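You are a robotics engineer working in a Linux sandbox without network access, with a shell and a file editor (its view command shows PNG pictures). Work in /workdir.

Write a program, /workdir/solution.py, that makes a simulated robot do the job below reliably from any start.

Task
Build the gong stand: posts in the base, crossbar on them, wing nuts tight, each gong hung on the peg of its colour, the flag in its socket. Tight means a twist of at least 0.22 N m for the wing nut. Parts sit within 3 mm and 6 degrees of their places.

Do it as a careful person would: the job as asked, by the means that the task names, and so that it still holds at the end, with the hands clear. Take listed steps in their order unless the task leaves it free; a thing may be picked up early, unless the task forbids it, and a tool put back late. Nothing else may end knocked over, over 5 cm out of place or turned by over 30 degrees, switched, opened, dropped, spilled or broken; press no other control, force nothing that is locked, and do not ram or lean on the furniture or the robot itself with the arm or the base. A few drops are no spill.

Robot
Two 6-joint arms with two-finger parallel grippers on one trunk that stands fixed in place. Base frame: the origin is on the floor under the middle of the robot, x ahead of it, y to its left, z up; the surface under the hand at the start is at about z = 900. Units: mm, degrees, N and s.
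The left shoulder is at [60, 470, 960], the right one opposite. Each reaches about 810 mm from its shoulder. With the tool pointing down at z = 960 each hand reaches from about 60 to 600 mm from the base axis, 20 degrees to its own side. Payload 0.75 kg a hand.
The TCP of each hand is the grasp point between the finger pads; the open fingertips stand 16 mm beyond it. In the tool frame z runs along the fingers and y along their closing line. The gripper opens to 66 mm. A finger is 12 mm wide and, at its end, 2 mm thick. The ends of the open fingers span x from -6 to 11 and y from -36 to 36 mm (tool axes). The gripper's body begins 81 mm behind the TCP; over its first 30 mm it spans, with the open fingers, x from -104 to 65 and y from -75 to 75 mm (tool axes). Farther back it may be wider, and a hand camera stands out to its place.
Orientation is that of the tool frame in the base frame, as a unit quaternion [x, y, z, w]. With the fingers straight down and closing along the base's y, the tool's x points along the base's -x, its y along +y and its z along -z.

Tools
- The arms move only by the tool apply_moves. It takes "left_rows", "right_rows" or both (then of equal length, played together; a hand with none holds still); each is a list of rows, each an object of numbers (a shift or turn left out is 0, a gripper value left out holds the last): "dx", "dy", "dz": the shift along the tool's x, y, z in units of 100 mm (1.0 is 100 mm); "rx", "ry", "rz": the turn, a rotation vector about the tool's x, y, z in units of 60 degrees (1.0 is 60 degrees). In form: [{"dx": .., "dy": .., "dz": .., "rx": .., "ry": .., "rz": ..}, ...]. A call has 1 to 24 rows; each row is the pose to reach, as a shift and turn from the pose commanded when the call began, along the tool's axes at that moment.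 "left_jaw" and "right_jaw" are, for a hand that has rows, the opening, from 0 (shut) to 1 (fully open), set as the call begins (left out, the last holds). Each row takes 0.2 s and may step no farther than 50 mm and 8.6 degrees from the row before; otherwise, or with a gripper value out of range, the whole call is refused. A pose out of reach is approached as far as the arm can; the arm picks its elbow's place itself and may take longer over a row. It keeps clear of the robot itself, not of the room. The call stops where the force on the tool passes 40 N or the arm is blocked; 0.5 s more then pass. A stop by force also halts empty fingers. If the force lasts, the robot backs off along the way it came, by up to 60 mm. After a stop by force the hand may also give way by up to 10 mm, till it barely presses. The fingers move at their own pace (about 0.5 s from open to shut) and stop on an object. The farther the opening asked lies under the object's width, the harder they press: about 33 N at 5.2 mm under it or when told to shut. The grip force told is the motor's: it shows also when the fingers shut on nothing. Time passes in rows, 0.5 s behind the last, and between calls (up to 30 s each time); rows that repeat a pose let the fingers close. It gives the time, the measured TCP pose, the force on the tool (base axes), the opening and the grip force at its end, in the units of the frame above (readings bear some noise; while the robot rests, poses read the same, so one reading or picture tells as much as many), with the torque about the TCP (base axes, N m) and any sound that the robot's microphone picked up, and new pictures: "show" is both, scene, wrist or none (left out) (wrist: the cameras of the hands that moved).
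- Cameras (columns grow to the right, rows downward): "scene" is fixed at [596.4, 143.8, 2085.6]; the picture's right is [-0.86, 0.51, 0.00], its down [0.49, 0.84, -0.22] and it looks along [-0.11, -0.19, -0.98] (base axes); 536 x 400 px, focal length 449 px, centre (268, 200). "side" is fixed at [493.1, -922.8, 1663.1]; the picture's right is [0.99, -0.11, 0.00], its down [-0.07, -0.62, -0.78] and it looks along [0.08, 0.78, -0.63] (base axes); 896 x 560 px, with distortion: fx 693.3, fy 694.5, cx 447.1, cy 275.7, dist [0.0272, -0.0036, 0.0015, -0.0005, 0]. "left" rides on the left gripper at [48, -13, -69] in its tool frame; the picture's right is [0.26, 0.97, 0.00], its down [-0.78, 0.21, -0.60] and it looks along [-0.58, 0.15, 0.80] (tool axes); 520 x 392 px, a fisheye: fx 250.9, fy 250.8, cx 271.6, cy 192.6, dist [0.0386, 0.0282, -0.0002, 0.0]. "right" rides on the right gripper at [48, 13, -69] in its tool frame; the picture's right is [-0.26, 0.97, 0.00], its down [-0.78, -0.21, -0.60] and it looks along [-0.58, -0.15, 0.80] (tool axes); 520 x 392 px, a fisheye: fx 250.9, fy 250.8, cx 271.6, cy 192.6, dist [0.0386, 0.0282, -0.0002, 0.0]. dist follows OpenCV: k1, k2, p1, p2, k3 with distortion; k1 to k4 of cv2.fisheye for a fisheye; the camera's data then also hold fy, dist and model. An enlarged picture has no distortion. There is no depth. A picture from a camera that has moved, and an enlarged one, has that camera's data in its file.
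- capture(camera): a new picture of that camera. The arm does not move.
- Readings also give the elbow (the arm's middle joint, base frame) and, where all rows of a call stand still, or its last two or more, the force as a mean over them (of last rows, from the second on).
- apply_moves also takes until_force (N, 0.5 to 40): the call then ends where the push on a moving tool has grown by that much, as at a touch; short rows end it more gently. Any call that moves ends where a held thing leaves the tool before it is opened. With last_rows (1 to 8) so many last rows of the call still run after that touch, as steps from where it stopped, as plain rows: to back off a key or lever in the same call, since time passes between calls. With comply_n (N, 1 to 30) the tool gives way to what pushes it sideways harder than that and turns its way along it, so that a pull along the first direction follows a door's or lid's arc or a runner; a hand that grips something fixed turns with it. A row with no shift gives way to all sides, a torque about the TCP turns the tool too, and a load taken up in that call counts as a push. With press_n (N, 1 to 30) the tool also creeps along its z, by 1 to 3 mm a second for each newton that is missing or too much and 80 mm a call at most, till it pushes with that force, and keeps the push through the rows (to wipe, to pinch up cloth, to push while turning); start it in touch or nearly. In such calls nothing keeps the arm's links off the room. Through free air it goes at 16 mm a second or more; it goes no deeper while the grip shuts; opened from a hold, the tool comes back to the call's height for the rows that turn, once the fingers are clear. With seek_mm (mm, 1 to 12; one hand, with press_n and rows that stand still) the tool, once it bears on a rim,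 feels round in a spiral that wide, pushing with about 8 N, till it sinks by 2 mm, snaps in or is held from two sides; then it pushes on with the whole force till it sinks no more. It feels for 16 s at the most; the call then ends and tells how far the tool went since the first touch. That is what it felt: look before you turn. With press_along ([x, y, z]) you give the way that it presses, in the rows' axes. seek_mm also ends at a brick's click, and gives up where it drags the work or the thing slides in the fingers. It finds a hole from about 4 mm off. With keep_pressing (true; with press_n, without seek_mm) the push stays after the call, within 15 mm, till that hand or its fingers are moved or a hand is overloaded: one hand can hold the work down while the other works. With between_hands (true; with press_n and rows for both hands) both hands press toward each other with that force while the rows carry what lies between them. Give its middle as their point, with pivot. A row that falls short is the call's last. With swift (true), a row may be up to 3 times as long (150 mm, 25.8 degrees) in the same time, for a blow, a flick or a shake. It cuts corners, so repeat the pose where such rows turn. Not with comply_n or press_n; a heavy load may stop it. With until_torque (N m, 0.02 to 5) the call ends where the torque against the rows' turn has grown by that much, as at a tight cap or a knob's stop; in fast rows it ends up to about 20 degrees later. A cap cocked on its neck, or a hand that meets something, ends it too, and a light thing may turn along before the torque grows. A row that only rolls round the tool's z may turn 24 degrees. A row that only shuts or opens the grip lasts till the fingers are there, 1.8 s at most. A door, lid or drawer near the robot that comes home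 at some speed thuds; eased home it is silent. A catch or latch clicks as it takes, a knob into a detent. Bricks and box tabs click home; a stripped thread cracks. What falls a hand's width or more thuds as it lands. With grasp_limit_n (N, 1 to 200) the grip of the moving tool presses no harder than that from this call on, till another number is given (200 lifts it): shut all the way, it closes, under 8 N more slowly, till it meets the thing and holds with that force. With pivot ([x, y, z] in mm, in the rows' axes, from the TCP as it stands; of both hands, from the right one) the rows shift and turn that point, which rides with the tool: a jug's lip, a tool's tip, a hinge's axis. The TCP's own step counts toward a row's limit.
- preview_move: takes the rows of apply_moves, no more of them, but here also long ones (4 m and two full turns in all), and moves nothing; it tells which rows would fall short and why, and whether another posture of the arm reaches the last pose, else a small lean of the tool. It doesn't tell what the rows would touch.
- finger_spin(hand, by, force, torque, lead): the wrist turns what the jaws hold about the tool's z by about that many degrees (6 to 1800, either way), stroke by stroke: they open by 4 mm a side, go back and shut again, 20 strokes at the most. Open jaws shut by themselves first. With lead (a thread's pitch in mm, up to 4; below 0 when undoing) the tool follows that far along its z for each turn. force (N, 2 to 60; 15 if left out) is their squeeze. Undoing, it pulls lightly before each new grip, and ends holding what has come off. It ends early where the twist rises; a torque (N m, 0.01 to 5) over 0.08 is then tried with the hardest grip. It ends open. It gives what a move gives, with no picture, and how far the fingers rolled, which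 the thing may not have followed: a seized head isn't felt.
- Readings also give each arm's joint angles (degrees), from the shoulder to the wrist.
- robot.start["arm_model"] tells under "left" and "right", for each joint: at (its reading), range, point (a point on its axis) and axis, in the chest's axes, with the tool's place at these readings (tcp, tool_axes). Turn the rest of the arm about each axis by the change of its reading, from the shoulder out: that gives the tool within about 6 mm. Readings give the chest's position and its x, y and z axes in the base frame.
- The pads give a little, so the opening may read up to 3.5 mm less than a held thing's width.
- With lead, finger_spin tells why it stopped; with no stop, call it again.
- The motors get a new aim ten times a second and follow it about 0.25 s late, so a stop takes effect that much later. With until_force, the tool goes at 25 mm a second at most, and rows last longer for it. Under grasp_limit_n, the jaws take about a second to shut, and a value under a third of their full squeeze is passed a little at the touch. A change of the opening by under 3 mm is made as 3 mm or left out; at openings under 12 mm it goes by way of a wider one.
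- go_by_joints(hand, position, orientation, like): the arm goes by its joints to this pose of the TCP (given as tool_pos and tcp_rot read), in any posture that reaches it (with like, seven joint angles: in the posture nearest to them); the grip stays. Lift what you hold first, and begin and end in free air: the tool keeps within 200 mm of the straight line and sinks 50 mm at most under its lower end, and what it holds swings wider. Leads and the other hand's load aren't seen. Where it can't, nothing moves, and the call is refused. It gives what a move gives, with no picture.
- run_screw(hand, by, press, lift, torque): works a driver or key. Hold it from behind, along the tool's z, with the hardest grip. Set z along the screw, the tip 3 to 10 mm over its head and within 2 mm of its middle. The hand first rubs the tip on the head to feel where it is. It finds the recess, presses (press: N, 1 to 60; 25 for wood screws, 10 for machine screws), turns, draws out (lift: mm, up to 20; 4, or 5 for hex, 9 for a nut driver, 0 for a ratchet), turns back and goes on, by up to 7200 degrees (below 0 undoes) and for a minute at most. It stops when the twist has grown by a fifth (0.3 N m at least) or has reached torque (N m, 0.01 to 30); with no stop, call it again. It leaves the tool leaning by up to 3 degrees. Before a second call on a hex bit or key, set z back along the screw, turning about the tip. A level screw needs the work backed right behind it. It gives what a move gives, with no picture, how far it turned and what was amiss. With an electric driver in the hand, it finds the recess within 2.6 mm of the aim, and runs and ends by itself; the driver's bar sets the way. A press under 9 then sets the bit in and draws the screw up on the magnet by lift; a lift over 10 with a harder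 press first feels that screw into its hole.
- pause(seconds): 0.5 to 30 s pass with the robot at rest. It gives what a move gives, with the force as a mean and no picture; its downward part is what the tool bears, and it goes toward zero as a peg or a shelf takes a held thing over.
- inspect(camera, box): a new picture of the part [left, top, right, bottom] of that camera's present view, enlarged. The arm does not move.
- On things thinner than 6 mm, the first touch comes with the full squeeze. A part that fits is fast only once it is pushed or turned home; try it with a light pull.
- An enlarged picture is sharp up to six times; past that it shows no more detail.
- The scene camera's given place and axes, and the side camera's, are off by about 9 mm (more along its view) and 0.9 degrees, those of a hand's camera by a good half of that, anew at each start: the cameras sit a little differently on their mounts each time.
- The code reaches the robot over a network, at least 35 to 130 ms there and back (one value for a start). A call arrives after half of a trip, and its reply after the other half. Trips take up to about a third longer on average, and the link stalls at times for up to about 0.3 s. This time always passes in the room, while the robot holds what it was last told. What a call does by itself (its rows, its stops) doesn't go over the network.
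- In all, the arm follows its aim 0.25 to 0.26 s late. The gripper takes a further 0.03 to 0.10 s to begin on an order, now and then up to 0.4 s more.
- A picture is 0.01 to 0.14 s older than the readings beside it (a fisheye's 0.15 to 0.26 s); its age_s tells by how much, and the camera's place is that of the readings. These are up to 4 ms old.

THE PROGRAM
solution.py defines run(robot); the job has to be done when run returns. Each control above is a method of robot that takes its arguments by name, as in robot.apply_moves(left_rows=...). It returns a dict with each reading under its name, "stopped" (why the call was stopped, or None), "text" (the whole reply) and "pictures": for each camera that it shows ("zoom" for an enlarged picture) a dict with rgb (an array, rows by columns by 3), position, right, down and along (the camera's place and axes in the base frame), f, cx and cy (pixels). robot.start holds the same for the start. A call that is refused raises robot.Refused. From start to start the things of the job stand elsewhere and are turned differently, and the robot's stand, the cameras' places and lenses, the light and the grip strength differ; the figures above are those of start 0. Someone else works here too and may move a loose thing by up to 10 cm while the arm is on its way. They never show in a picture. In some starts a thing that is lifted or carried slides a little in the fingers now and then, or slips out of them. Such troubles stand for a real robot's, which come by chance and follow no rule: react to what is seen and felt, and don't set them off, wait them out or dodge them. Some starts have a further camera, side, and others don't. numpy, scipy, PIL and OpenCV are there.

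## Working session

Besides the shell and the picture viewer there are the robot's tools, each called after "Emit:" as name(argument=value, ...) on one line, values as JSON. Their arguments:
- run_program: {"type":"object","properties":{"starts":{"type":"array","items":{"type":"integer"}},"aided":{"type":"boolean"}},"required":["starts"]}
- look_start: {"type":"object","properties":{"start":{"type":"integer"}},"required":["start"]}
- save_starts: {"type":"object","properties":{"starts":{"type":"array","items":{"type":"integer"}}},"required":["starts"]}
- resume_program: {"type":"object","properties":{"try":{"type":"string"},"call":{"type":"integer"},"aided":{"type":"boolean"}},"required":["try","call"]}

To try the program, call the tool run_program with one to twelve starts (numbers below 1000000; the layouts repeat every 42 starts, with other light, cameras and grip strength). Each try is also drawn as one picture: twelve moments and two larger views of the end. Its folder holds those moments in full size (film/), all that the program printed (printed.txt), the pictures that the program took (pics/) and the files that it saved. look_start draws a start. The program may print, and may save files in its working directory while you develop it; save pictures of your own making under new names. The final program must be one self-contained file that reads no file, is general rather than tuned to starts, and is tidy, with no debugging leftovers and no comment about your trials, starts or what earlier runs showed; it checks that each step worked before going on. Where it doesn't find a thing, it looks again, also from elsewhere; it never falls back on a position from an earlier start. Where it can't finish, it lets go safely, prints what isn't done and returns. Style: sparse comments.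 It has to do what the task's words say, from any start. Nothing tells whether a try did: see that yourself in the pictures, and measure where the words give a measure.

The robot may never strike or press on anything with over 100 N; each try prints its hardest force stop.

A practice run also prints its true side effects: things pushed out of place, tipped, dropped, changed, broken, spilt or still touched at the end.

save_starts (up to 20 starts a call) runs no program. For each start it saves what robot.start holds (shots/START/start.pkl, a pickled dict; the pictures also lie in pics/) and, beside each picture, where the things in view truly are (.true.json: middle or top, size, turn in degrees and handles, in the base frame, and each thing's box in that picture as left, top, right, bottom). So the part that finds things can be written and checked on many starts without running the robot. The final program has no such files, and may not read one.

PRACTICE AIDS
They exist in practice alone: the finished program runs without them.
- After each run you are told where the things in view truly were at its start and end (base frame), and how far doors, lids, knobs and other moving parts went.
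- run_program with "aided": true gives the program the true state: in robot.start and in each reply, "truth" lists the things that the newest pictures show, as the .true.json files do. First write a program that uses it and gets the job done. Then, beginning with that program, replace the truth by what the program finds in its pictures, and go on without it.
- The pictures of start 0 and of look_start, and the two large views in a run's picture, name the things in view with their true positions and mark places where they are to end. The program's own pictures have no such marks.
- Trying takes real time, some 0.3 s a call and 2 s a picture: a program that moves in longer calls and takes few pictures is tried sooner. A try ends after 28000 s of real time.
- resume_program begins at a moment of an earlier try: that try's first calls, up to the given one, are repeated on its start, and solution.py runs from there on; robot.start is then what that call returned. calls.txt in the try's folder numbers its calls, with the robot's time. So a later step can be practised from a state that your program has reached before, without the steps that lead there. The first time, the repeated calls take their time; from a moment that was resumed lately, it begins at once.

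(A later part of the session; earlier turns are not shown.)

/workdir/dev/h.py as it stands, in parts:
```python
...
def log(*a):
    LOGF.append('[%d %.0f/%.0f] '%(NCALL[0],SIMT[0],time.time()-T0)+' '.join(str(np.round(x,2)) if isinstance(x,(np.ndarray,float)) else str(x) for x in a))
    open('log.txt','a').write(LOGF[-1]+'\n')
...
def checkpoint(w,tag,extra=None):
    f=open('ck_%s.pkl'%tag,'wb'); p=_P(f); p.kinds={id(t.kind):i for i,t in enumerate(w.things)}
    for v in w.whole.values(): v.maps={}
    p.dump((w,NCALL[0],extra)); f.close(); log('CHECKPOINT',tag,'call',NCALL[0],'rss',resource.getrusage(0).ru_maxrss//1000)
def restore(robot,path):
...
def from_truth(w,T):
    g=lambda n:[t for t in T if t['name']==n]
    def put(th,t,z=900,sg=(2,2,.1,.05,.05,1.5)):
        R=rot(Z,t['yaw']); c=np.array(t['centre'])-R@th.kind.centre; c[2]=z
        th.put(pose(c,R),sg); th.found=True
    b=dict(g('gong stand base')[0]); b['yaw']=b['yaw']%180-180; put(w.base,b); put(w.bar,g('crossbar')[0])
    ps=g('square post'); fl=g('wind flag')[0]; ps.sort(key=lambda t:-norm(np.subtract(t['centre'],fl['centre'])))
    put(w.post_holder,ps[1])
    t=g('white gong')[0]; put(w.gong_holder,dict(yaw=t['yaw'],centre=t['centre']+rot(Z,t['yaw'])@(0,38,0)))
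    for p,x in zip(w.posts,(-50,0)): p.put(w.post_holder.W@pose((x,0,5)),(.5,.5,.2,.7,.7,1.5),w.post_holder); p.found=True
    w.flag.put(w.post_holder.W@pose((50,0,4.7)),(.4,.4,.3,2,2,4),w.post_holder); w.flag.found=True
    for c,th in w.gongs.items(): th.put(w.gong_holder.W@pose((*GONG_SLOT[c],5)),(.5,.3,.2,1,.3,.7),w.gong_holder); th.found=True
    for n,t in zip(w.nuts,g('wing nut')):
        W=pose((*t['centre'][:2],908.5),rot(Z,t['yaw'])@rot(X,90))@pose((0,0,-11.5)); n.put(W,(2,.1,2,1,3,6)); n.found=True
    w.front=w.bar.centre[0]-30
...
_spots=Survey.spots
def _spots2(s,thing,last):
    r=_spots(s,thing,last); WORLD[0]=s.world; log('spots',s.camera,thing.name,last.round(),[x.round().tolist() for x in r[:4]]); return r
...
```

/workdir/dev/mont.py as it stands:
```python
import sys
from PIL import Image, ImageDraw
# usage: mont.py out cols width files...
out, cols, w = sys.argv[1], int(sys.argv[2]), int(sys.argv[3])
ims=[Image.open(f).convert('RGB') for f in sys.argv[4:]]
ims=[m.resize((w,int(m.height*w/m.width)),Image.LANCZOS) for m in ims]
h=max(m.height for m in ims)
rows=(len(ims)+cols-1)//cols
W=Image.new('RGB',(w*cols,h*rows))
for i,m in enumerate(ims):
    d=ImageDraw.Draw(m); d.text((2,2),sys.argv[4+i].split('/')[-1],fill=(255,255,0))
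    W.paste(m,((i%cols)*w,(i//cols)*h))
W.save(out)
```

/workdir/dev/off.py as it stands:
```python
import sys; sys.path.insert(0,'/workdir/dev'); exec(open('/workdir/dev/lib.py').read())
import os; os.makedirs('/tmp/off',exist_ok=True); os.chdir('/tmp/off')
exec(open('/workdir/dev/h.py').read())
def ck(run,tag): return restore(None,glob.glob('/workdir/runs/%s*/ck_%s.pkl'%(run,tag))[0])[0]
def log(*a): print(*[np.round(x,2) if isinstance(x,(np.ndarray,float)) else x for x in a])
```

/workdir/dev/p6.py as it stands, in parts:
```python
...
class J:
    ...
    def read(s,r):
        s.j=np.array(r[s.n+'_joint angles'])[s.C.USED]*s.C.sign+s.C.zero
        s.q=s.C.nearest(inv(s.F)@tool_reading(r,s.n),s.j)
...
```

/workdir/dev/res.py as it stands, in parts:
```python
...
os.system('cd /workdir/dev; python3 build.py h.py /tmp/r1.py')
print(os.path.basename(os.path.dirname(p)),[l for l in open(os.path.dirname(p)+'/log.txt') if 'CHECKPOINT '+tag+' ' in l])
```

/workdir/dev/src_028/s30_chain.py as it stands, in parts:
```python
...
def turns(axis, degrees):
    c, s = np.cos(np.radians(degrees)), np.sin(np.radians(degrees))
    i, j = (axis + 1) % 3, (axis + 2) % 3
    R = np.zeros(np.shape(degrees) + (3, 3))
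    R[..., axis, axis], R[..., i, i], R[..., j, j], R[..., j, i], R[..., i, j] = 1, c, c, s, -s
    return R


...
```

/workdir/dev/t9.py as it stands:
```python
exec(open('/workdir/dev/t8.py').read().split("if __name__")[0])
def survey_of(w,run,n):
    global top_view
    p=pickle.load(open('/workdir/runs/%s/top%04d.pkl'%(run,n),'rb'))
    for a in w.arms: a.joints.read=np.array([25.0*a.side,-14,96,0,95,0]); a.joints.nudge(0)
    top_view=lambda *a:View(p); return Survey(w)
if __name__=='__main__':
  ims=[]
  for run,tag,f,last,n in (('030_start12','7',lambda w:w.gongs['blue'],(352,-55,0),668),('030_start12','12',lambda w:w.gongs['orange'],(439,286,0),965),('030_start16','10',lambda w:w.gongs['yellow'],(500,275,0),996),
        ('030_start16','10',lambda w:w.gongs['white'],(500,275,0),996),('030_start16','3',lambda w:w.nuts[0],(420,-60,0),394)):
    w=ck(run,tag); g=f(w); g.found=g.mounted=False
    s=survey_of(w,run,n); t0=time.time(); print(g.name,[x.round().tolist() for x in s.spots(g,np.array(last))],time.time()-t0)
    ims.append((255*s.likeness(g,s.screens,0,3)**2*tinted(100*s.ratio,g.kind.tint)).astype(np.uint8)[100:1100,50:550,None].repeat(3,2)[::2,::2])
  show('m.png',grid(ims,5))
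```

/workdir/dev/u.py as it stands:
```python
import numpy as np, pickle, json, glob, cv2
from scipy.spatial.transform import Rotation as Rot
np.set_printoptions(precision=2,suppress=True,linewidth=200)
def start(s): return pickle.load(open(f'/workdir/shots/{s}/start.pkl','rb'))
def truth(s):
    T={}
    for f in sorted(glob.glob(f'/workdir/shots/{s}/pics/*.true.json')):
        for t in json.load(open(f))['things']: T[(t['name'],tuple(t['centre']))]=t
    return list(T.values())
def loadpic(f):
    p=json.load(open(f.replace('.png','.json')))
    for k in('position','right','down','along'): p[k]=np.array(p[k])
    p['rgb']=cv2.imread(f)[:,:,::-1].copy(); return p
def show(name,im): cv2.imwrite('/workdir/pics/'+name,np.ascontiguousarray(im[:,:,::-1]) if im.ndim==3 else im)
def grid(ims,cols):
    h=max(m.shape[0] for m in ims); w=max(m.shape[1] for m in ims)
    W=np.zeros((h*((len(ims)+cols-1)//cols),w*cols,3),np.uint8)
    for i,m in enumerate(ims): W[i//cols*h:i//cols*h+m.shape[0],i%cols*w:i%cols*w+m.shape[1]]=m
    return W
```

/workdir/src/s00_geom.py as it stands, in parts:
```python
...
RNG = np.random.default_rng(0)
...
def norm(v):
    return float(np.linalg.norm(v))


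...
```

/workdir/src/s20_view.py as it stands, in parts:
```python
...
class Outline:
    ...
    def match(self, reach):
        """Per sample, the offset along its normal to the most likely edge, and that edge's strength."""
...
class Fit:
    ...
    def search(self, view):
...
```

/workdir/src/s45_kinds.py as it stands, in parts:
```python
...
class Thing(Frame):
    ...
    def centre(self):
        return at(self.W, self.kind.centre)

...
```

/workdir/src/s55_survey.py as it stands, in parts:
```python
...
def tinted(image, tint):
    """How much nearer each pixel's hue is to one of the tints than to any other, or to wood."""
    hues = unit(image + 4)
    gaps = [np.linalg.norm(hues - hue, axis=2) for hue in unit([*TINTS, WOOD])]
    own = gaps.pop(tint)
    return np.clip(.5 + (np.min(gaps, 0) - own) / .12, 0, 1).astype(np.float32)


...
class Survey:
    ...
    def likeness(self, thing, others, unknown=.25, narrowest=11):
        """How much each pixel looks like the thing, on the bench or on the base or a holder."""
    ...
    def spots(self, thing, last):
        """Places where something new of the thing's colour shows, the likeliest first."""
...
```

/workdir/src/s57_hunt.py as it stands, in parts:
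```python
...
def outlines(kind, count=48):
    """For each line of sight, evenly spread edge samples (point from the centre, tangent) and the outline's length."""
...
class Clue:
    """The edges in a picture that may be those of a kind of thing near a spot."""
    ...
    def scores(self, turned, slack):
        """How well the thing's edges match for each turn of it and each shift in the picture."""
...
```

View /workdir/pics/m.png

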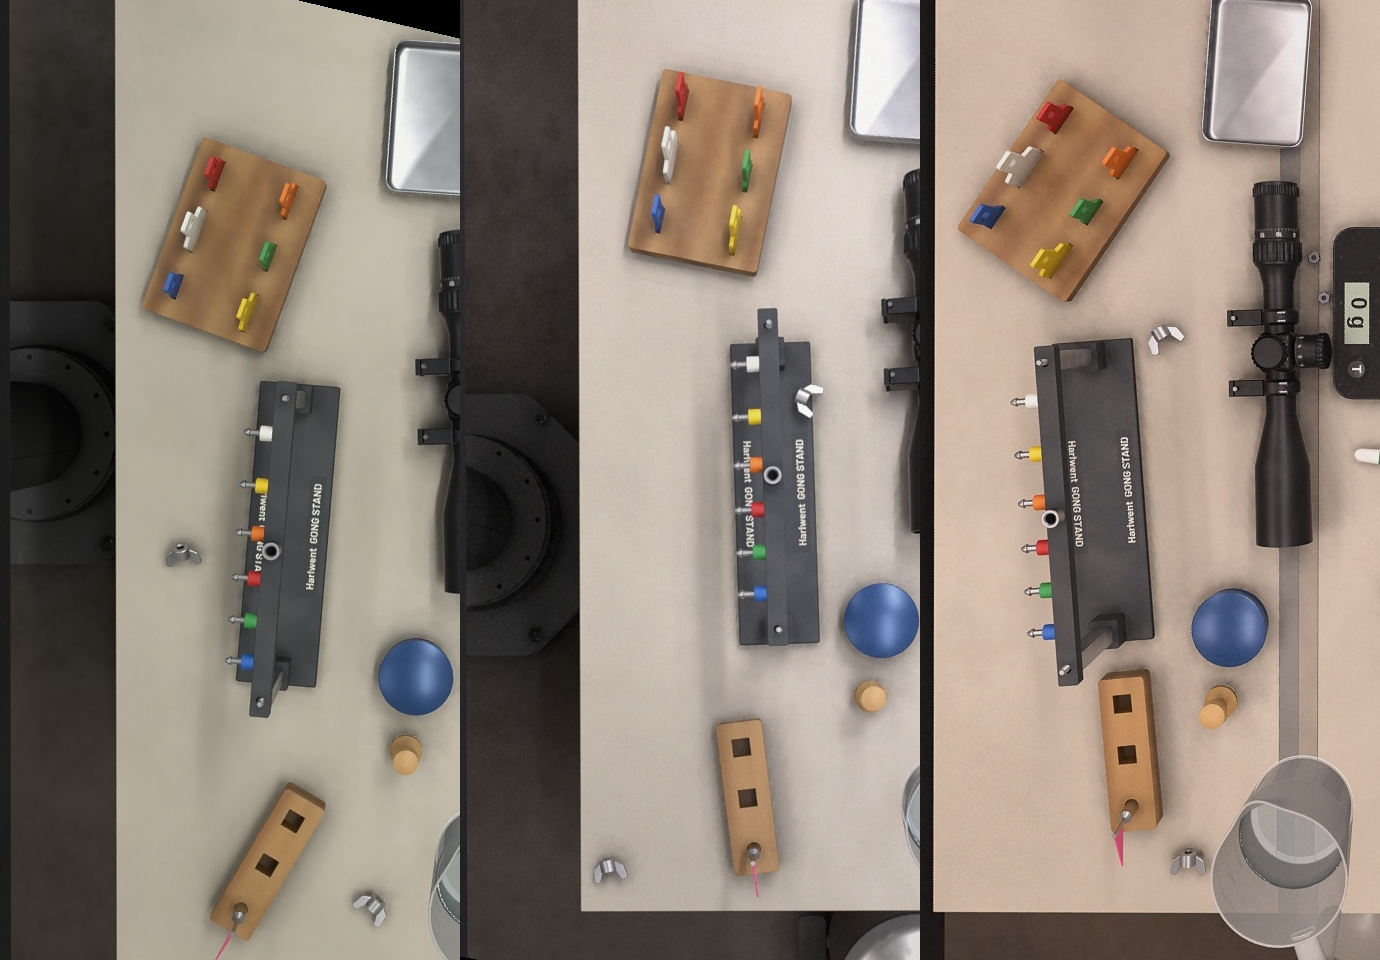

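```bash
cd /workdir/dev
cat > t11.py <<'E'
exec(open('/workdir/dev/t9.py').read().split("if __name__")[0])
import re
def cases():
    out=[]
    for d in sorted(glob.glob('/workdir/runs/03[1-9]_start*')):
        L=open(d+'/log.txt').read().split('\n'); tag=None
        for i,l in enumerate(L):
            if 'CHECKPOINT' in l: tag=l.split()[3]
            m=re.match(r'\[(\d+) .*spots scene (.*?) \[(.*?)\]',l)
            if m:
                nxt=next((x for x in L[i+1:] if ' refind ' in x or 'TROUBLE' in x or 'spots scene' in x),'')
                true=np.array(re.search(r'None \[(.*?)\]',nxt).group(1).split(),float) if ' refind ' in nxt else None
                if '27' in d and int(m.group(1))==316: true=np.array([360,-420,908.])
                out.append((d.split('/')[-1],tag,int(m.group(1)),m.group(2),np.array(m.group(3).split(),float),true))
    return out
def setup(run,tag,n,name,last):
    w=ck(run,tag); same=[t for t in w.things if t.name==name and not t.mounted]
    k=int(tag); g=same[0]
    if name=='wing nut': g=max(same,key=lambda t:t.centre[1])
    if name=='wing nut' and '27' in run and n>300: same[0].found=same[1].found=False
    g.found=False
    return w,g,survey_of(w,run,n)
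if __name__=='__main__':
  ims=[]
  for run,tag,n,name,last,true in cases():
    if len(sys.argv)>1 and not any(a in name for a in sys.argv[1:]): continue
    if true is None and 'flag' not in name: continue
    w,g,s=setup(run,tag,n,name,last); t0=time.time()
    sp=s.spots(g,last); rank=[k for k,x in enumerate(sp) if true is not None and norm((x-true)[:2])<max(25,g.kind.size/4)]
    print(run,n,name,true,'rank',rank[:1],'of',len(sp),'%.0fs'%(time.time()-t0),[x.round().astype(int).tolist() for x in sp[:3]] if rank[:1]!=[0] else '')
    if rank[:1]!=[0] and len(ims)<5: ims.append((255*s.likeness(g,s.screens,0,3)**2*tinted(100*s.ratio,g.kind.tint)).astype(np.uint8)[150:1110,100:440,None].repeat(3,2))
  if ims: show('m.png',grid(ims,5))
E
sed -i "s/^def _spots2(s,thing,last):/def _spots2(s,thing,last):/" h.py
export OMP_NUM_THREADS=1 OPENBLAS_NUM_THREADS=1; python3 t11.py 2>&1 | grep -v "^spots"
```

```text
Traceback (most recent call last):
  File "/workdir/dev/t11.py", line 1, in <module>
    exec(open('/workdir/dev/t9.py').read().split("if __name__")[0])
    ~~~~^^^^^^^^^^^^^^^^^^^^^^^^^^^^^^^^^^^^^^^^^^^^^^^^^^^^^^^^^^^
  File "<string>", line 1
    exec(open('/workdir/dev/t8.py').read().split("
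                                                 ^
SyntaxError: unterminated string literal (detected at line 1)
```

```bash
cd /workdir/dev; python3 - <<'E'
t8=open('t8.py').read().split("if __name__")[0]
t9=open('t9.py').read().split("\n",1)[1].split("if __name__")[0]
open('tl.py','w').write(t8+t9)
s=open('t11.py').read().split('\n',1)[1]
open('t11.py','w').write("exec(open('/workdir/dev/tl.py').read())\n"+s)
E
export OMP_NUM_THREADS=1 OPENBLAS_NUM_THREADS=1; python3 t11.py 2>&1 | grep -v "^spots"
```

```text
031_start21 620 red gong [358. 377. 912.] rank [0] of 1 1s 
031_start21 711 white gong [439. 327. 918.] rank [0] of 5 1s 
031_start21 804 blue gong [376. -33. 900.] rank [0] of 2 1s 
031_start21 843 blue gong [343. -81. 902.] rank [0] of 1 1s 
031_start21 1062 flag [ 481. -218.  929.] rank [0] of 2 1s 
031_start21 1099 flag [ 478. -205.  929.] rank [0] of 2 1s 
031_start21 1155 flag [354. 111. 905.] rank [0] of 5 1s 
031_start21 1184 flag [357. 110. 905.] rank [0] of 5 1s 
031_start22 340 blue gong [415. -65. 910.] rank [0] of 1 1s 
031_start22 501 red gong [381. -34. 902.] rank [0] of 1 1s 
031_start22 540 red gong [344.  -9. 901.] rank [0] of 1 1s 
031_start23 295 blue gong [413. 123. 901.] rank [0] of 1 1s 
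031_start23 470 red gong [408.  37. 902.] rank [0] of 1 1s 
031_start23 665 orange gong [479. 290. 933.] rank [] of 0 1s []
031_start23 773 flag None rank [] of 4 1s [[536, -107, 911], [448, 18, 912], [471, -178, 911]]
031_start23 901 flag None rank [] of 4 1s [[536, -107, 911], [447, 17, 912], [472, -179, 911]]
031_start23 1011 flag None rank [] of 5 1s [[462, -99, 920], [448, 21, 912], [534, -97, 911]]
031_start23 1112 flag None rank [] of 5 1s [[462, -100, 920], [534, -98, 911], [449, 25, 912]]
031_start24 290 red gong [412. 244. 917.] rank [0] of 1 1s 
031_start24 461 blue gong [394. 136. 927.] rank [0] of 1 1s 
031_start24 553 orange gong [462. 192. 930.] rank [0] of 1 1s 
031_start24 676 green gong [ 501. -160.  910.] rank [0] of 2 1s 
031_start24 711 green gong [ 469. -161.  906.] rank [0] of 1 1s 
031_start24 804 yellow gong [ 465. -180.  901.] rank [0] of 1 1s 
031_start24 841 yellow gong [ 423. -169.  902.] rank [0] of 1 1s 
031_start24 956 flag [ 452. -349.  903.] rank [0] of 2 1s 
031_start25 106 post [444.  36. 914.] rank [0] of 1 2s 
031_start25 213 post [ 433. -220.  919.] rank [0] of 2 2s 
031_start25 396 wing nut [ 393. -105.  907.] rank [6] of 15 1s [[523, -111, 919], [447, -140, 912], [450, -101, 912]]
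031_start25 473 wing nut [392. -82. 907.] rank [0] of 11 1s 
031_start25 507 wing nut [414. -93. 908.] rank [0] of 9 1s 
031_start25 581 wing nut [399. -57. 908.] rank [0] of 7 1s 
031_start26 113 post [327. 125. 908.] rank [0] of 1 1s 
031_start26 214 post [ 423. -389.  908.] rank [] of 1 1s [[455, -433, 912]]
031_start26 446 post [ 424. -228.  918.] rank [0] of 4 1s 
031_start27 275 wing nut [557.  48. 916.] rank [0] of 9 1s 
Traceback (most recent call last):
  File "/workdir/dev/t11.py", line 28, in <module>
    w,g,s=setup(run,tag,n,name,last); t0=time.time()
          ~~~~~^^^^^^^^^^^^^^^^^^^^^
  File "/workdir/dev/t11.py", line 20, in setup
    if name=='wing nut' and '27' in run and n>300: same[0].found=same[1].found=False
                                                                 ~~~~^^^
IndexError: list index out of range
```

```bash
cd /workdir/dev; python3 - <<'E'
s=open('t11.py').read()
s=s.replace("    if name=='wing nut' and '27' in run and n>300: same[0].found=same[1].found=False\n","    if name=='wing nut' and '27' in run and n>300: w.nuts[0].found=w.nuts[1].found=False\n")
s=s.replace("w=ck(run,tag); same=[t for t in w.things if t.name==name and not t.mounted]","w=ck(run,tag); same=[t for t in w.things if t.name==name and not t.mounted] or [t for t in w.things if t.name==name]")
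open('t11.py','w').write(s)
E
cat > t12.py <<'E'
exec(open('/workdir/dev/t11.py').read().split("if __name__")[0])
ims=[]
for run,tag,n,name,last,true in cases():
    if not any(a in name for a in sys.argv[1:]): continue
    if true is None: continue
    w,g,s=setup(run,tag,n,name,last); t0=time.time()
    sp=s.spots(g,last); kind=g.kind
    resting = [R @ T[:3, :3] for T in kind.rests for R in turns(2, np.arange(0, 360, 6))]
    turned = np.r_[resting, Rotation.from_quat(RNG.normal(size=(1500, 4))).as_matrix()]
    out=[]
    for x in sp[:10]:
        c=Clue(s.view,kind,x,s.screens); sc=c.scores(turned,2)[:,8:-8,8:-8].max()/48/175/np.sqrt(outlines(kind)[1].mean())
        out.append('%s%.2f'%('*' if norm((x-true)[:2])<25 else '',sc))
    print(run,n,name,*out,'%.0fs'%(time.time()-t0))
    if n in(396,316,388,275): ims.append((255*s.likeness(g,s.screens,0,3)**2*tinted(100*s.ratio,g.kind.tint)).astype(np.uint8)[150:1110,100:440,None].repeat(3,2))
if ims: show('m.png',grid(ims,5))
E
export OMP_NUM_THREADS=1 OPENBLAS_NUM_THREADS=1; python3 t12.py nut flag post 2>&1 | grep -v "^spots"
```

```text
031_start21 1062 flag *0.42 0.10 2s
031_start21 1099 flag *0.45 0.09 1s
031_start21 1155 flag *0.47 0.06 0.24 0.40 0.31 2s
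031_start21 1184 flag *0.48 0.10 0.26 0.37 0.31 2s
031_start24 956 flag *0.43 0.05 1s
031_start25 106 post *0.53 2s
031_start25 213 post 0.55 0.16 2s
031_start25 396 wing nut 0.34 0.03 0.10 0.31 0.16 0.35 *0.36 0.05 0.09 0.33 2s
031_start25 473 wing nut *0.30 0.15 0.12 0.06 0.13 0.14 0.33 0.33 -0.03 0.10 2s
031_start25 507 wing nut *0.29 0.05 0.06 0.34 0.34 0.11 0.01 0.11 0.11 2s
031_start25 581 wing nut *0.47 0.10 0.09 0.05 0.02 0.13 0.01 2s
031_start26 113 post *0.69 2s
031_start26 214 post 0.16 1s
031_start26 446 post *0.56 0.12 -0.03 0.18 2s
031_start27 275 wing nut *0.58 0.03 0.24 0.24 0.16 0.31 0.29 0.02 0.00 2s
031_start27 316 wing nut -0.14 -0.16 0.09 *0.49 0.07 0.07 0.19 0.55 0.25 2s
031_start27 408 wing nut -0.15 -0.16 0.08 *0.52 0.09 0.22 0.53 0.15 1s
031_start28 117 post *0.66 1s
031_start28 388 wing nut 0.33 0.32 0.31 0.30 *0.59 0.07 0.43 2s
031_start28 445 wing nut *0.61 0.34 0.31 0.30 0.27 0.29 0.56 0.46 0.05 2s
031_start28 489 wing nut *0.28 0.34 2s
```

View /workdir/pics/m.png

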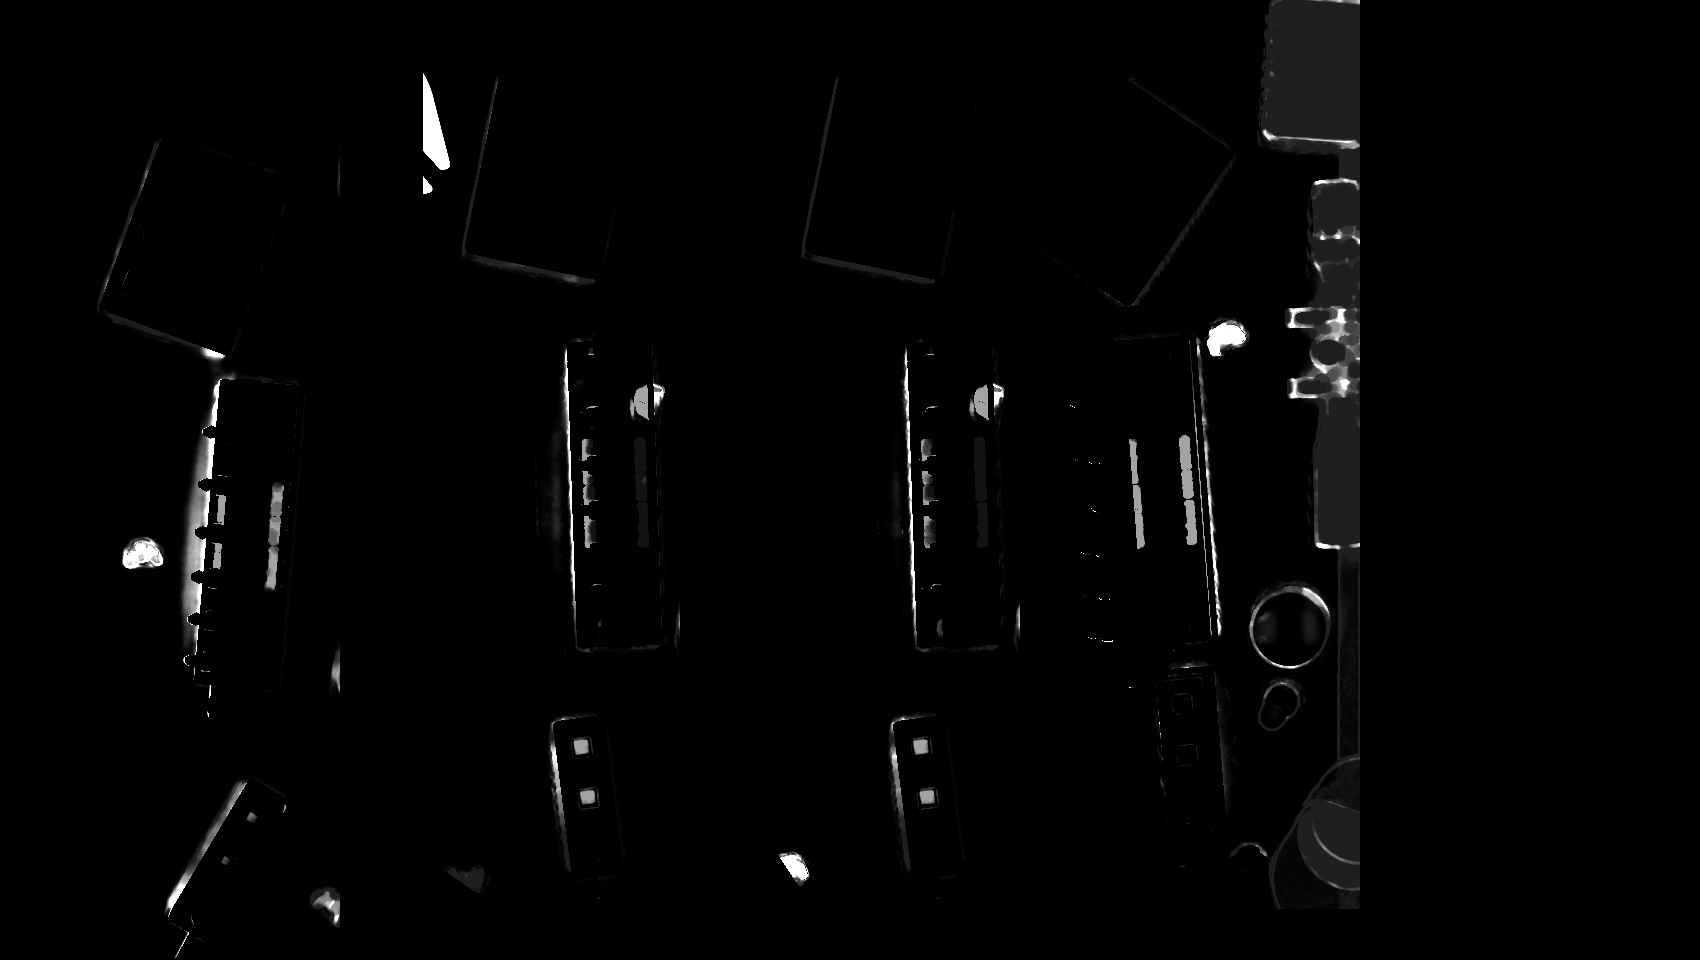

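```bash
cd /workdir/runs/031_start21; awk -F'[][ ]' '$2>=1040' log.txt | sed 's/array//g' | cut -c1-190 | head -70; ls f1[01]*flag* h1*.jpg
```

```text
[1040 1541/2597] FORCED DROP flag [ 480. -273.  995.]
[1043 1544/2600] TROUBLE Slipped the flag slipped from the right hand review<send<_send2<_send4<play<follow<travel<go<enter<set_flag<attempt<attempt 
[1043 1544/2600] STEP 13 the flag in its socket
[1045 1547/2602] shed 2.1s right None
[1048 1555/2608]   fit scene post_holder q 0.76 sup 87 [-0.5 -0.8 -1.5  0.7  0.4  0.6] sd [2.1 1.8 1.1 1.  1.  1.7]
[1050 1558/2611]   fit right flag q 0.15 sup 20 [-11.    9.5   4.7  -6.   -6.2 -29.3] sd [ 5.8  4.2  2.8  3.8  3.8 38. ]
[1050 1558/2611]   fit right flag q 0.22 sup 28 [-24.3   5.5  -1.6  -1.3  -4.9  -6. ] sd [ 6.5  5.1  4.   5.4  5.4 38.2]
[1050 1558/2611]   fit right flag q 0.22 sup 26 [-23.5   7.9  -3.5  -2.5  -4.8  -3.1] sd [ 8.3  7.3  6.6  8.8  8.8 38.9]
[1050 1558/2611] second_look 3.3s  flag False [ 471. -292.  942.]
[1050 1558/2611] is_at 3.9s  flag post holder  False [ 480. -272.  996.] [ 487. -229.  912.]
[1062 1558/2620] spots scene flag [ 480. -272.  996.] [[485.0, -229.0, 934.0], [418.0, 29.0, 912.0]]
[1067 1571/2635] HUNT 0.56 6s [ 485. -229.  934.] [ 481. -218.  928.] [-0.   1.  -0.1]
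[1067 1571/2635]   fit right flag q 0.59 sup 97 [-0.5  0.1  0.4 -0.3  0.  -0.2] sd [2.2 2.1 2.2 3.8 3.8 3.8]
[1069 1582/2643]   fit right flag q 0.62 sup 112 [ 0.3  1.6 -0.4  0.6  0.5  0.5] sd [1.9 1.5 1.9 1.6 1.5 1.4]
[1069 1582/2643] second_look 7.9s  flag True [ 481. -218.  929.]
[1069 1582/2643] locate 31.5s  flag  None [ 481. -218.  929.]
[1069 1582/2643] refind 40.8s  flag None [ 481. -218.  929.]
[1069 1582/2645] plan 2.4s flag ('right', 24.5, ([-0. , -0.9,  0.5]), ([ 0., 15., 27.])) ('left', 3.6, ([ 0. ,  0.9, -0.5]), ([  0., -12.,  34.]))
[1072 1590/2652]   fit right flag q 0.70 sup 119 [-0.2 -0.3 -1.2 -0.1  0.5 -0. ] sd [2.2 2.2 2.1 3.1 3.1 3. ]
[1075 1593/2655]   fit right flag q 0.66 sup 92 [-0.2  0.1 -1.  -0.1  0.3 -0.1] sd [1.2 1.1 1.2 1.2 1.2 1. ]
[1080 1599/2660] closed right flag 10.5 12
[1081 1601/2663] FORCED DROP flag [ 480. -217.  961.]
[1084 1605/2666] TROUBLE Slipped the flag slipped from the right hand review<send<_send2<_send4<play<line<pick<bring<fetch<set_flag<attempt<attempt 
[1084 1605/2666] STEP 13 the flag in its socket
[1086 1608/2668] shed 2.0s right None
[1099 1612/2681] spots scene flag [ 480. -217.  964.] [[482.0, -220.0, 934.0], [419.0, 30.0, 912.0]]
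[1103 1625/2696] HUNT 0.54 5s [ 482. -220.  934.] [ 478. -204.  929.] [-0.1  1.  -0. ]
[1103 1625/2696]   fit right flag q 0.55 sup 89 [-0.   0.   0.  -0.1 -0.  -0.1] sd [2.2 2.1 2.2 3.8 3.8 3.8]
[1106 1639/2706]   fit right flag q 0.65 sup 102 [-0.7 -1.4 -1.7 -0.2 -0.5 -0.1] sd [1.8 1.6 1.7 1.8 1.6 1.5]
[1106 1639/2706] second_look 10.4s  flag True [ 478. -205.  928.]
[1106 1639/2706] locate 35.1s  flag  None [ 478. -205.  929.]
[1106 1639/2706] refind 38.3s  flag None [ 478. -205.  929.]
[1106 1639/2709] plan 2.8s flag ('right', 26.9, ([-0. , -0.9,  0.5]), ([ 0., 10., 19.])) ('left', 3.6, ([ 0. ,  0.9, -0.5]), ([  0., -12.,  34.]))
[1112 1657/2724]   fit right flag q 0.57 sup 86 [ 0.4  0.5 -3.2  0.1  1.8  0.1] sd [2.2 2.2 2.1 3.1 3.1 3. ]
[1115 1660/2726]   fit right flag q 0.59 sup 98 [ 0.8  1.1 -0.3  0.3  0.5  0.2] sd [1.1 1.1 1.2 1.2 1.2 1. ]
[1122 1668/2736] closed right flag 10.5 12
[1124 1670/2739]   fit right flag q 0.64 sup 94 [ 0.4  0.3 -0.3 -0.4 -1.1 -0. ] sd [2.  1.5 2.5 2.9 3.8 2.3]
[1124 1670/2742] plan 3.7s flag ('right', 0.0, ([ 0. , -0.9,  0.5]), ([ 0., 11., 20.])) ('right', 5.5, ([ 0. , -0.9,  0.5]), ([ 0., 11., 20.]))
[1130 1695/2769]   fit right flag q 0.71 sup 105 [-0.4  0.  -1.3  1.9 -1.1 -0.3] sd [1.8 1.6 2.5 3.1 3.7 1.2]
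[1137 1703/2778]   fit right flag q 0.46 sup 78 [-2.8  1.2  1.9 -6.2 -4.3 -1.2] sd [2.7 2.8 1.6 4.4 4.  5. ]
[1137 1703/2778]   fit right flag q 0.48 sup 80 [-2.6  0.9  0.6 -3.5 -5.1 -0.7] sd [3.9 4.  3.2 5.2 4.9 5.8]
[1137 1703/2778] put_down 35.8s  None
[1137 1703/2781] plan 2.3s flag ('right', 21.6, ([-0. , -0.9,  0.5]), ([ 0., 10., 19.])) ('left', 3.6, ([ 0. ,  0.9, -0.5]), ([  0., -12.,  34.]))
[1140 1708/2784]   fit right flag q 0.44 sup 74 [-0.  -0.   0.2 -1.9 -2.5 -0.7] sd [2.  2.  2.2 3.6 4.  3. ]
[1140 1708/2784] TROUBLE Lost the flag is not where it was thought to be reach_for<pick<bring<fetch<set_flag<attempt<attempt 
[1140 1708/2784] STEP 13 the flag in its socket
[1155 1722/2802] spots scene flag [357. 109. 906.] [[362.0, 93.0, 912.0], [419.0, 29.0, 912.0], [443.0, 228.0, 912.0], [375.0, 308.0, 912.0]]
[1160 1736/2816] HUNT 0.66 4s [362.  93. 912.] [357. 110. 904.] [-0.1  1.  -0. ]
[1160 1736/2816]   fit left flag q 0.72 sup 119 [ 1.1  0.  -0.8  0.2 -0.2  0.2] sd [2.2 2.1 2.2 3.8 3.8 3.8]
[1163 1748/2824]   fit left flag q 0.72 sup 125 [-3.  -0.5 -1.1  0.5  1.1 -0.2] sd [2.  1.5 1.8 1.4 1.6 1.3]
[1163 1748/2824] second_look 7.9s  flag True [355. 110. 904.]
[1163 1748/2824] locate 30.0s  flag  None [354. 111. 905.]
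[1163 1748/2824] refind 39.5s  flag None [354. 111. 905.]
[1163 1748/2826] plan 2.2s flag ('right', 23.5, ([-0. , -0.9,  0.5]), ([ 0., 10., 19.])) ('left', 3.3, ([ 0. ,  0.9, -0.5]), ([  0., -12.,  34.]))
[1168 1765/2838]   fit right flag q 0.46 sup 77 [ 2.   0.4 -5.3 -3.8 -1.7 -1.1] sd [2.2 2.2 2.2 3.1 3.2 3. ]
[1168 1765/2838] TROUBLE Lost the flag is not where it was thought to be reach_for<pick<bring<fetch<set_flag<attempt<attempt 
[1168 1765/2838] STEP 13 the flag in its socket
[1184 1782/2860] spots scene flag [354. 111. 905.] [[361.0, 93.0, 912.0], [419.0, 28.0, 912.0], [448.0, 229.0, 912.0], [374.0, 317.0, 912.0]]
[1189 1797/2876] HUNT 0.65 5s [361.  93. 912.] [356. 110. 904.] [-0.1  1.  -0. ]
[1189 1797/2876]   fit left flag q 0.71 sup 116 [ 0.5  0.  -0.5  0.  -0.2  0.1] sd [2.1 2.1 2.2 3.8 3.8 3.8]
[1192 1809/2885]   fit left flag q 0.72 sup 123 [ 0.6 -0.7 -0.1  0.2  1.1  0.2] sd [2.  1.5 1.8 1.5 1.7 1.3]
[1192 1809/2885] second_look 9.2s  flag True [357. 110. 904.]
[1192 1809/2885] locate 35.2s  flag  None [357. 110. 905.]
[1192 1809/2885] refind 46.7s  flag None [357. 110. 905.]
[1192 1809/2888] plan 2.6s flag ('right', 23.7, ([-0. , -0.9,  0.5]), ([ 0., 10., 19.])) ('left', 3.3, ([ 0. ,  0.9, -0.5]), ([  0., -12.,  34.]))
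[1197 1827/2901]   fit right flag q 0.58 sup 97 [ 0.3  0.7 -3.4  0.3  0.1  0.5] sd [2.2 2.2 2.2 3.1 3.2 3. ]
[1200 1830/2904]   fit right flag q 0.56 sup 94 [ 0.2 -0.1 -1.1  0.4  0.1 -0. ] sd [1.1 1.1 1.2 1.2 1.4 1.1]
[1207 1838/2911] closed right flag 10.5 12
[1209 1840/2914]   fit right flag q 0.68 sup 99 [-0.3 -0.3  1.3  4.2  0.8 -0.1] sd [1.9 1.6 2.5 3.1 3.7 2.3]
[1209 1840/2918] plan 3.5s flag ('right', 0.0, ([-0. , -0.9,  0.5]), ([ 0., 10., 20.])) ('right', 4.2, ([-0. , -0.9,  0.5]), ([ 0., 10., 20.]))
f1029_right_flag.jpg
f1032_right_flag.jpg
f1037_right_flag.jpg
f1050_right_flag.jpg
f1067_right_flag.jpg
f1069_right_flag.jpg
f1072_right_flag.jpg
f1075_right_flag.jpg
f1103_right_flag.jpg
f1106_right_flag.jpg
f1112_right_flag.jpg
f1115_right_flag.jpg
f1124_right_flag.jpg
f1130_right_flag.jpg
f1137_right_flag.jpg
f1140_right_flag.jpg
f1160_left_flag.jpg
f1163_left_flag.jpg
f1168_right_flag.jpg
f1189_left_flag.jpg
f1192_left_flag.jpg
f1197_right_flag.jpg
h1067.jpg
h1103.jpg
h1160.jpg
h1189.jpg
```

```bash
cd /workdir/runs/031_start21; awk -F'[][ ]' '$2>=1209' log.txt | sed 's/array//g' | cut -c1-190 | head; python3 ../../dev/mont.py /workdir/pics/m.png 4 400 f1137_right_flag.jpg f1140_right_flag.jpg f1168_right_flag.jpg f1192_left_flag.jpg && echo ok; grep -v "  fit" log.txt | awk '/STEP 2/{f=1} /STEP 3/{f=0} f' | sed 's/array//g' | cut -c1-170 | head -50
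```

```text
[1209 1840/2914]   fit right flag q 0.68 sup 99 [-0.3 -0.3  1.3  4.2  0.8 -0.1] sd [1.9 1.6 2.5 3.1 3.7 2.3]
[1209 1840/2918] plan 3.5s flag ('right', 0.0, ([-0. , -0.9,  0.5]), ([ 0., 10., 20.])) ('right', 4.2, ([-0. , -0.9,  0.5]), ([ 0., 10., 20.]))
[1211 1846/2925]   fit right flag q 0.68 sup 99 [ 0.  -0.2  0.   2.6  1.7  0.1] sd [1.9 1.4 2.4 2.7 3.7 1.2]
[1218 1854/2934]   fit right flag q 0.47 sup 79 [-0.8  1.5  1.3 -5.8 -3.7 -0.7] sd [2.7 2.8 1.6 4.6 3.8 5. ]
[1218 1854/2934] put_down 15.7s  None
[1218 1854/2936] plan 2.6s flag ('right', 21.1, ([-0. , -0.9,  0.5]), ([ 0., 10., 19.])) ('left', 3.3, ([ 0. ,  0.9, -0.5]), ([  0., -12.,  34.]))
[1221 1860/2941]   fit right flag q 0.47 sup 79 [ 0.8  0.6 -2.9  0.6 -1.6  0.7] sd [2.1 2.  2.3 3.6 3.7 3. ]
[1223 1861/2942]   fit right flag q 0.49 sup 81 [ 0.   1.1 -1.9  0.5 -1.6  0.2] sd [1.1 1.1 1.3 1.9 2.  1.1]
[1230 1870/2950] closed right flag 10.5 12
[1232 1872/2953]   fit right flag q 0.69 sup 89 [-0.5 -0.3 -3.1 -2.2 -3.8  0.1] sd [2.  1.5 2.5 3.  4.  2.3]
ok
[180 317/614] STEP 2 the crossbar on the posts
[180 317/614] plan 0.1s crossbar ('left', 0.9, ([ 0.2,  0. , -1. ]), ([ 1.,  0., 17.])) ('right', 9.4, ([0., 1., 0.]), ([ 52., -10.,   7.]))
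[193 340/647] closed left crossbar 17.5 18
[195 343/653] plan 0.1s crossbar ('left', 0.0, ([ 0.2, -0. , -1. ]), ([ 2., -0., 18.])) ('right', 9.4, ([0., 1., 0.]), ([ 52., -10.,   7.]))
[213 375/717] closed right crossbar 13.6 14
[216 378/727] pass_to 73.8s right  crossbar None [ 371.   37. 1016.]
[216 378/727] plan 0.0s crossbar ('right', 0.0, ([0., 1., 0.]), ([ 51., -10.,   7.])) ('right', 2.9, ([0., 1., 0.]), ([ 51., -10.,   7.]))
[221 395/760] seat watch  [-0.   0.5 57.  -0.7  0.6 59.9] [-1.9 -3.7 -3.6] doubt 3.3
[227 399/772] seat hover (32, 1.5) [-0.6  0.7 29.7 -0.   0.7 30.3] [ 0.6  2.8 -2.9] doubt 1.2
[233 404/786] seat hover (32, 1.5) [-1.   1.  32.9 -1.1  1.  32.9] [ 1.1  2.9 -3. ] doubt 1.9
[236 410/799] seat watch  [-1.   0.3 34.2 -1.1  0.3 33.6] [ 1.1  2.  -3.1] doubt 1.9
[251 421/831] seat hover (28.5,) [-0.1  0.6 30.1 -0.3  0.6 29.7] [ 0.  -1.1 -4.3] doubt 1.0
[258 422/848] TROUBLE Lost the post is not where it was thought to be look<touched<enter<lay_bar<attempt<attempt 
[258 422/848] STEP 2 the crossbar on the posts
[266 443/899] second_look 23.8s  post True [471. -89. 979.]
[266 443/899] is_at 25.6s  post base  True [471. -89. 979.] [478.  51. 917.]
[266 443/899] refind 50.3s  post None [471. -89. 979.]
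[266 443/899] plan 0.0s crossbar ('right', 0.0, ([ 0.,  1., -0.]), ([53., -8.,  6.])) ('right', 2.6, ([ 0.,  1., -0.]), ([53., -8.,  6.]))
[271 459/935] seat watch  [ 1.  -1.1 63.7  0.2 -1.1 63.4] [ 0.6  1.8 -4.1] doubt 3.9
[277 463/947] seat hover (32, 1.5) [-1.3  0.6 34.9 -0.3  0.5 33.6] [ 0.5  0.  -2.1] doubt 3.1
[286 466/963] seat hover (32, 1.5) [-0.7  1.  31.9 -0.8  1.  32.6] [ 0.1 -0.4 -1.4] doubt 2.8
[289 474/979] seat watch  [-0.8  0.7 28.8 -0.7  0.7 30.8] [-0.1 -0.1 -1.4] doubt 2.8
[302 485/1008] seat hover (28.5,) [-0.5  0.3 29.5 -0.5  0.3 29.7] [-2.6 -3.2 -3.1] doubt 2.4
[309 486/1023] seat touched  [-1.2 -0.6 26.3 -0.2 -0.7 26.9] [-0.1 -0.9  1.8] doubt 2.3
[310 489/1025] seat hover (32, 1.5) [ 0.6 -0.  29.9  0.4 -0.  30.1] [-0.8  0.  -4.9] doubt 2.3
[311 492/1030] seat watch  [ 0.5 -0.1 33.   0.3 -0.1 31.6] [ 0.3 -0.1 -4.8] doubt 2.3
[320 496/1047] seat hover (28.5,) [ 0.6 -0.2 29.4  0.2 -0.2 28.9] [ 0.3  0.  -3.2] doubt 2.2
[326 501/1061] seat touched  [-1.6 -0.3 26.3 -0.4 -0.4 27.1] [-1.1 -2.1  2.4] doubt 2.1
[331 507/1071] seat hover (28.5,) [ 0.2 -0.4 26.7 -0.3 -0.4 28.2] [-0.3 -0.3 -3.3] doubt 2.1
[337 511/1087] seat touched  [-0.3 -0.8 26.5 -0.  -0.8 27.5] [-0.8 -3.1  2.1] doubt 1.9
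[338 514/1089] seat hover (32, 1.5) [ 0.  -1.2 27.9 -0.5 -1.1 29.7] [ 0.2  0.8 -5. ] doubt 1.9
[339 517/1095] seat watch  [-0.4 -0.6 29.9 -0.1 -0.6 30.9] [ 0.7  1.2 -4. ] doubt 1.9
[347 522/1110] seat hover (28.5,) [-0.4 -0.3 26.4 -0.1 -0.4 27.8] [-0.9 -0.6 -1.8] doubt 1.8
[354 526/1130] seat touched  [-0.3 -1.  26.4 -0.5 -1.  27.3] [-1.7 -2.6  3.7] doubt 1.7
[359 532/1140] seat hover (28.5,) [-0.1 -0.1 28.7 -0.1 -0.1 28. ] [-1.4 -2.7 -2.2] doubt 1.7
[366 536/1158] seat touched  [ 1.3 -0.2 17.3  1.6 -0.1 26.7] [-1.6 -3.   2.4] doubt 1.5
[376 549/1180] seat hover (28.5,) [ 0.1 -0.3 26.5  0.4 -0.3 29.2] [ 0.3 -2.5  1.1] doubt 1.6
[383 553/1198] seat touched  [-0.4 -3.5 25.9  1.3 -3.5 27. ] [-0.3 -2.4  4.7] doubt 1.6
[385 557/1203] seat hover (61.296934634460335, 3) [-2.4  1.7 59.6 -0.6  1.7 58.1] [-0.3  1.6 -3.2] doubt 1.7
[385 557/1203] TROUBLE Trouble the crossbar doesn't go in enter<lay_bar<attempt<attempt 
[385 557/1203] STEP 1 a post in the base
[393 586/1249] shed 46.5s right None
[393 586/1250] plan 1.2s post ('right', 2.6, ([ 0. ,  0.7, -0.7]), ([  0., -10.,  68.])) ('right', 2.5, ([ 0. ,  0.7, -0.7]), ([  0., -10.,  68.]))
[402 605/1275] closed right post 15.0 16
[404 607/1282] plan 1.9s post ('right', 0.0, ([ 0. ,  0.7, -0.7]), ([ -0., -10.,  69.])) ('right', 2.2, ([ 0. ,  0.7, -0.7]), ([ -0., -10.,  69.]))
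[408 618/1300] seat watch  [-1.2  0.9 53.2] [-1.2 -0.7 -1.6] doubt 2.4
[412 620/1308] seat hover (32, 1.5) [ 0.1  0.8 31.7] [0.  2.3 0.1] doubt 0.4
[415 622/1314] seat hover (28.5,) [ 0.2 -0.  29.3] [-0.6  0.3 -0.7] doubt 0.3
[418 623/1321] seat touched  [ 3.5  0.2 25. ] [-1.7  0.9  7.7] doubt 0.3
[427 633/1338] seat hover (28.5,) [-0.1  0.5 27.5] [-0.3 -2.  -1.3] doubt 0.4
```

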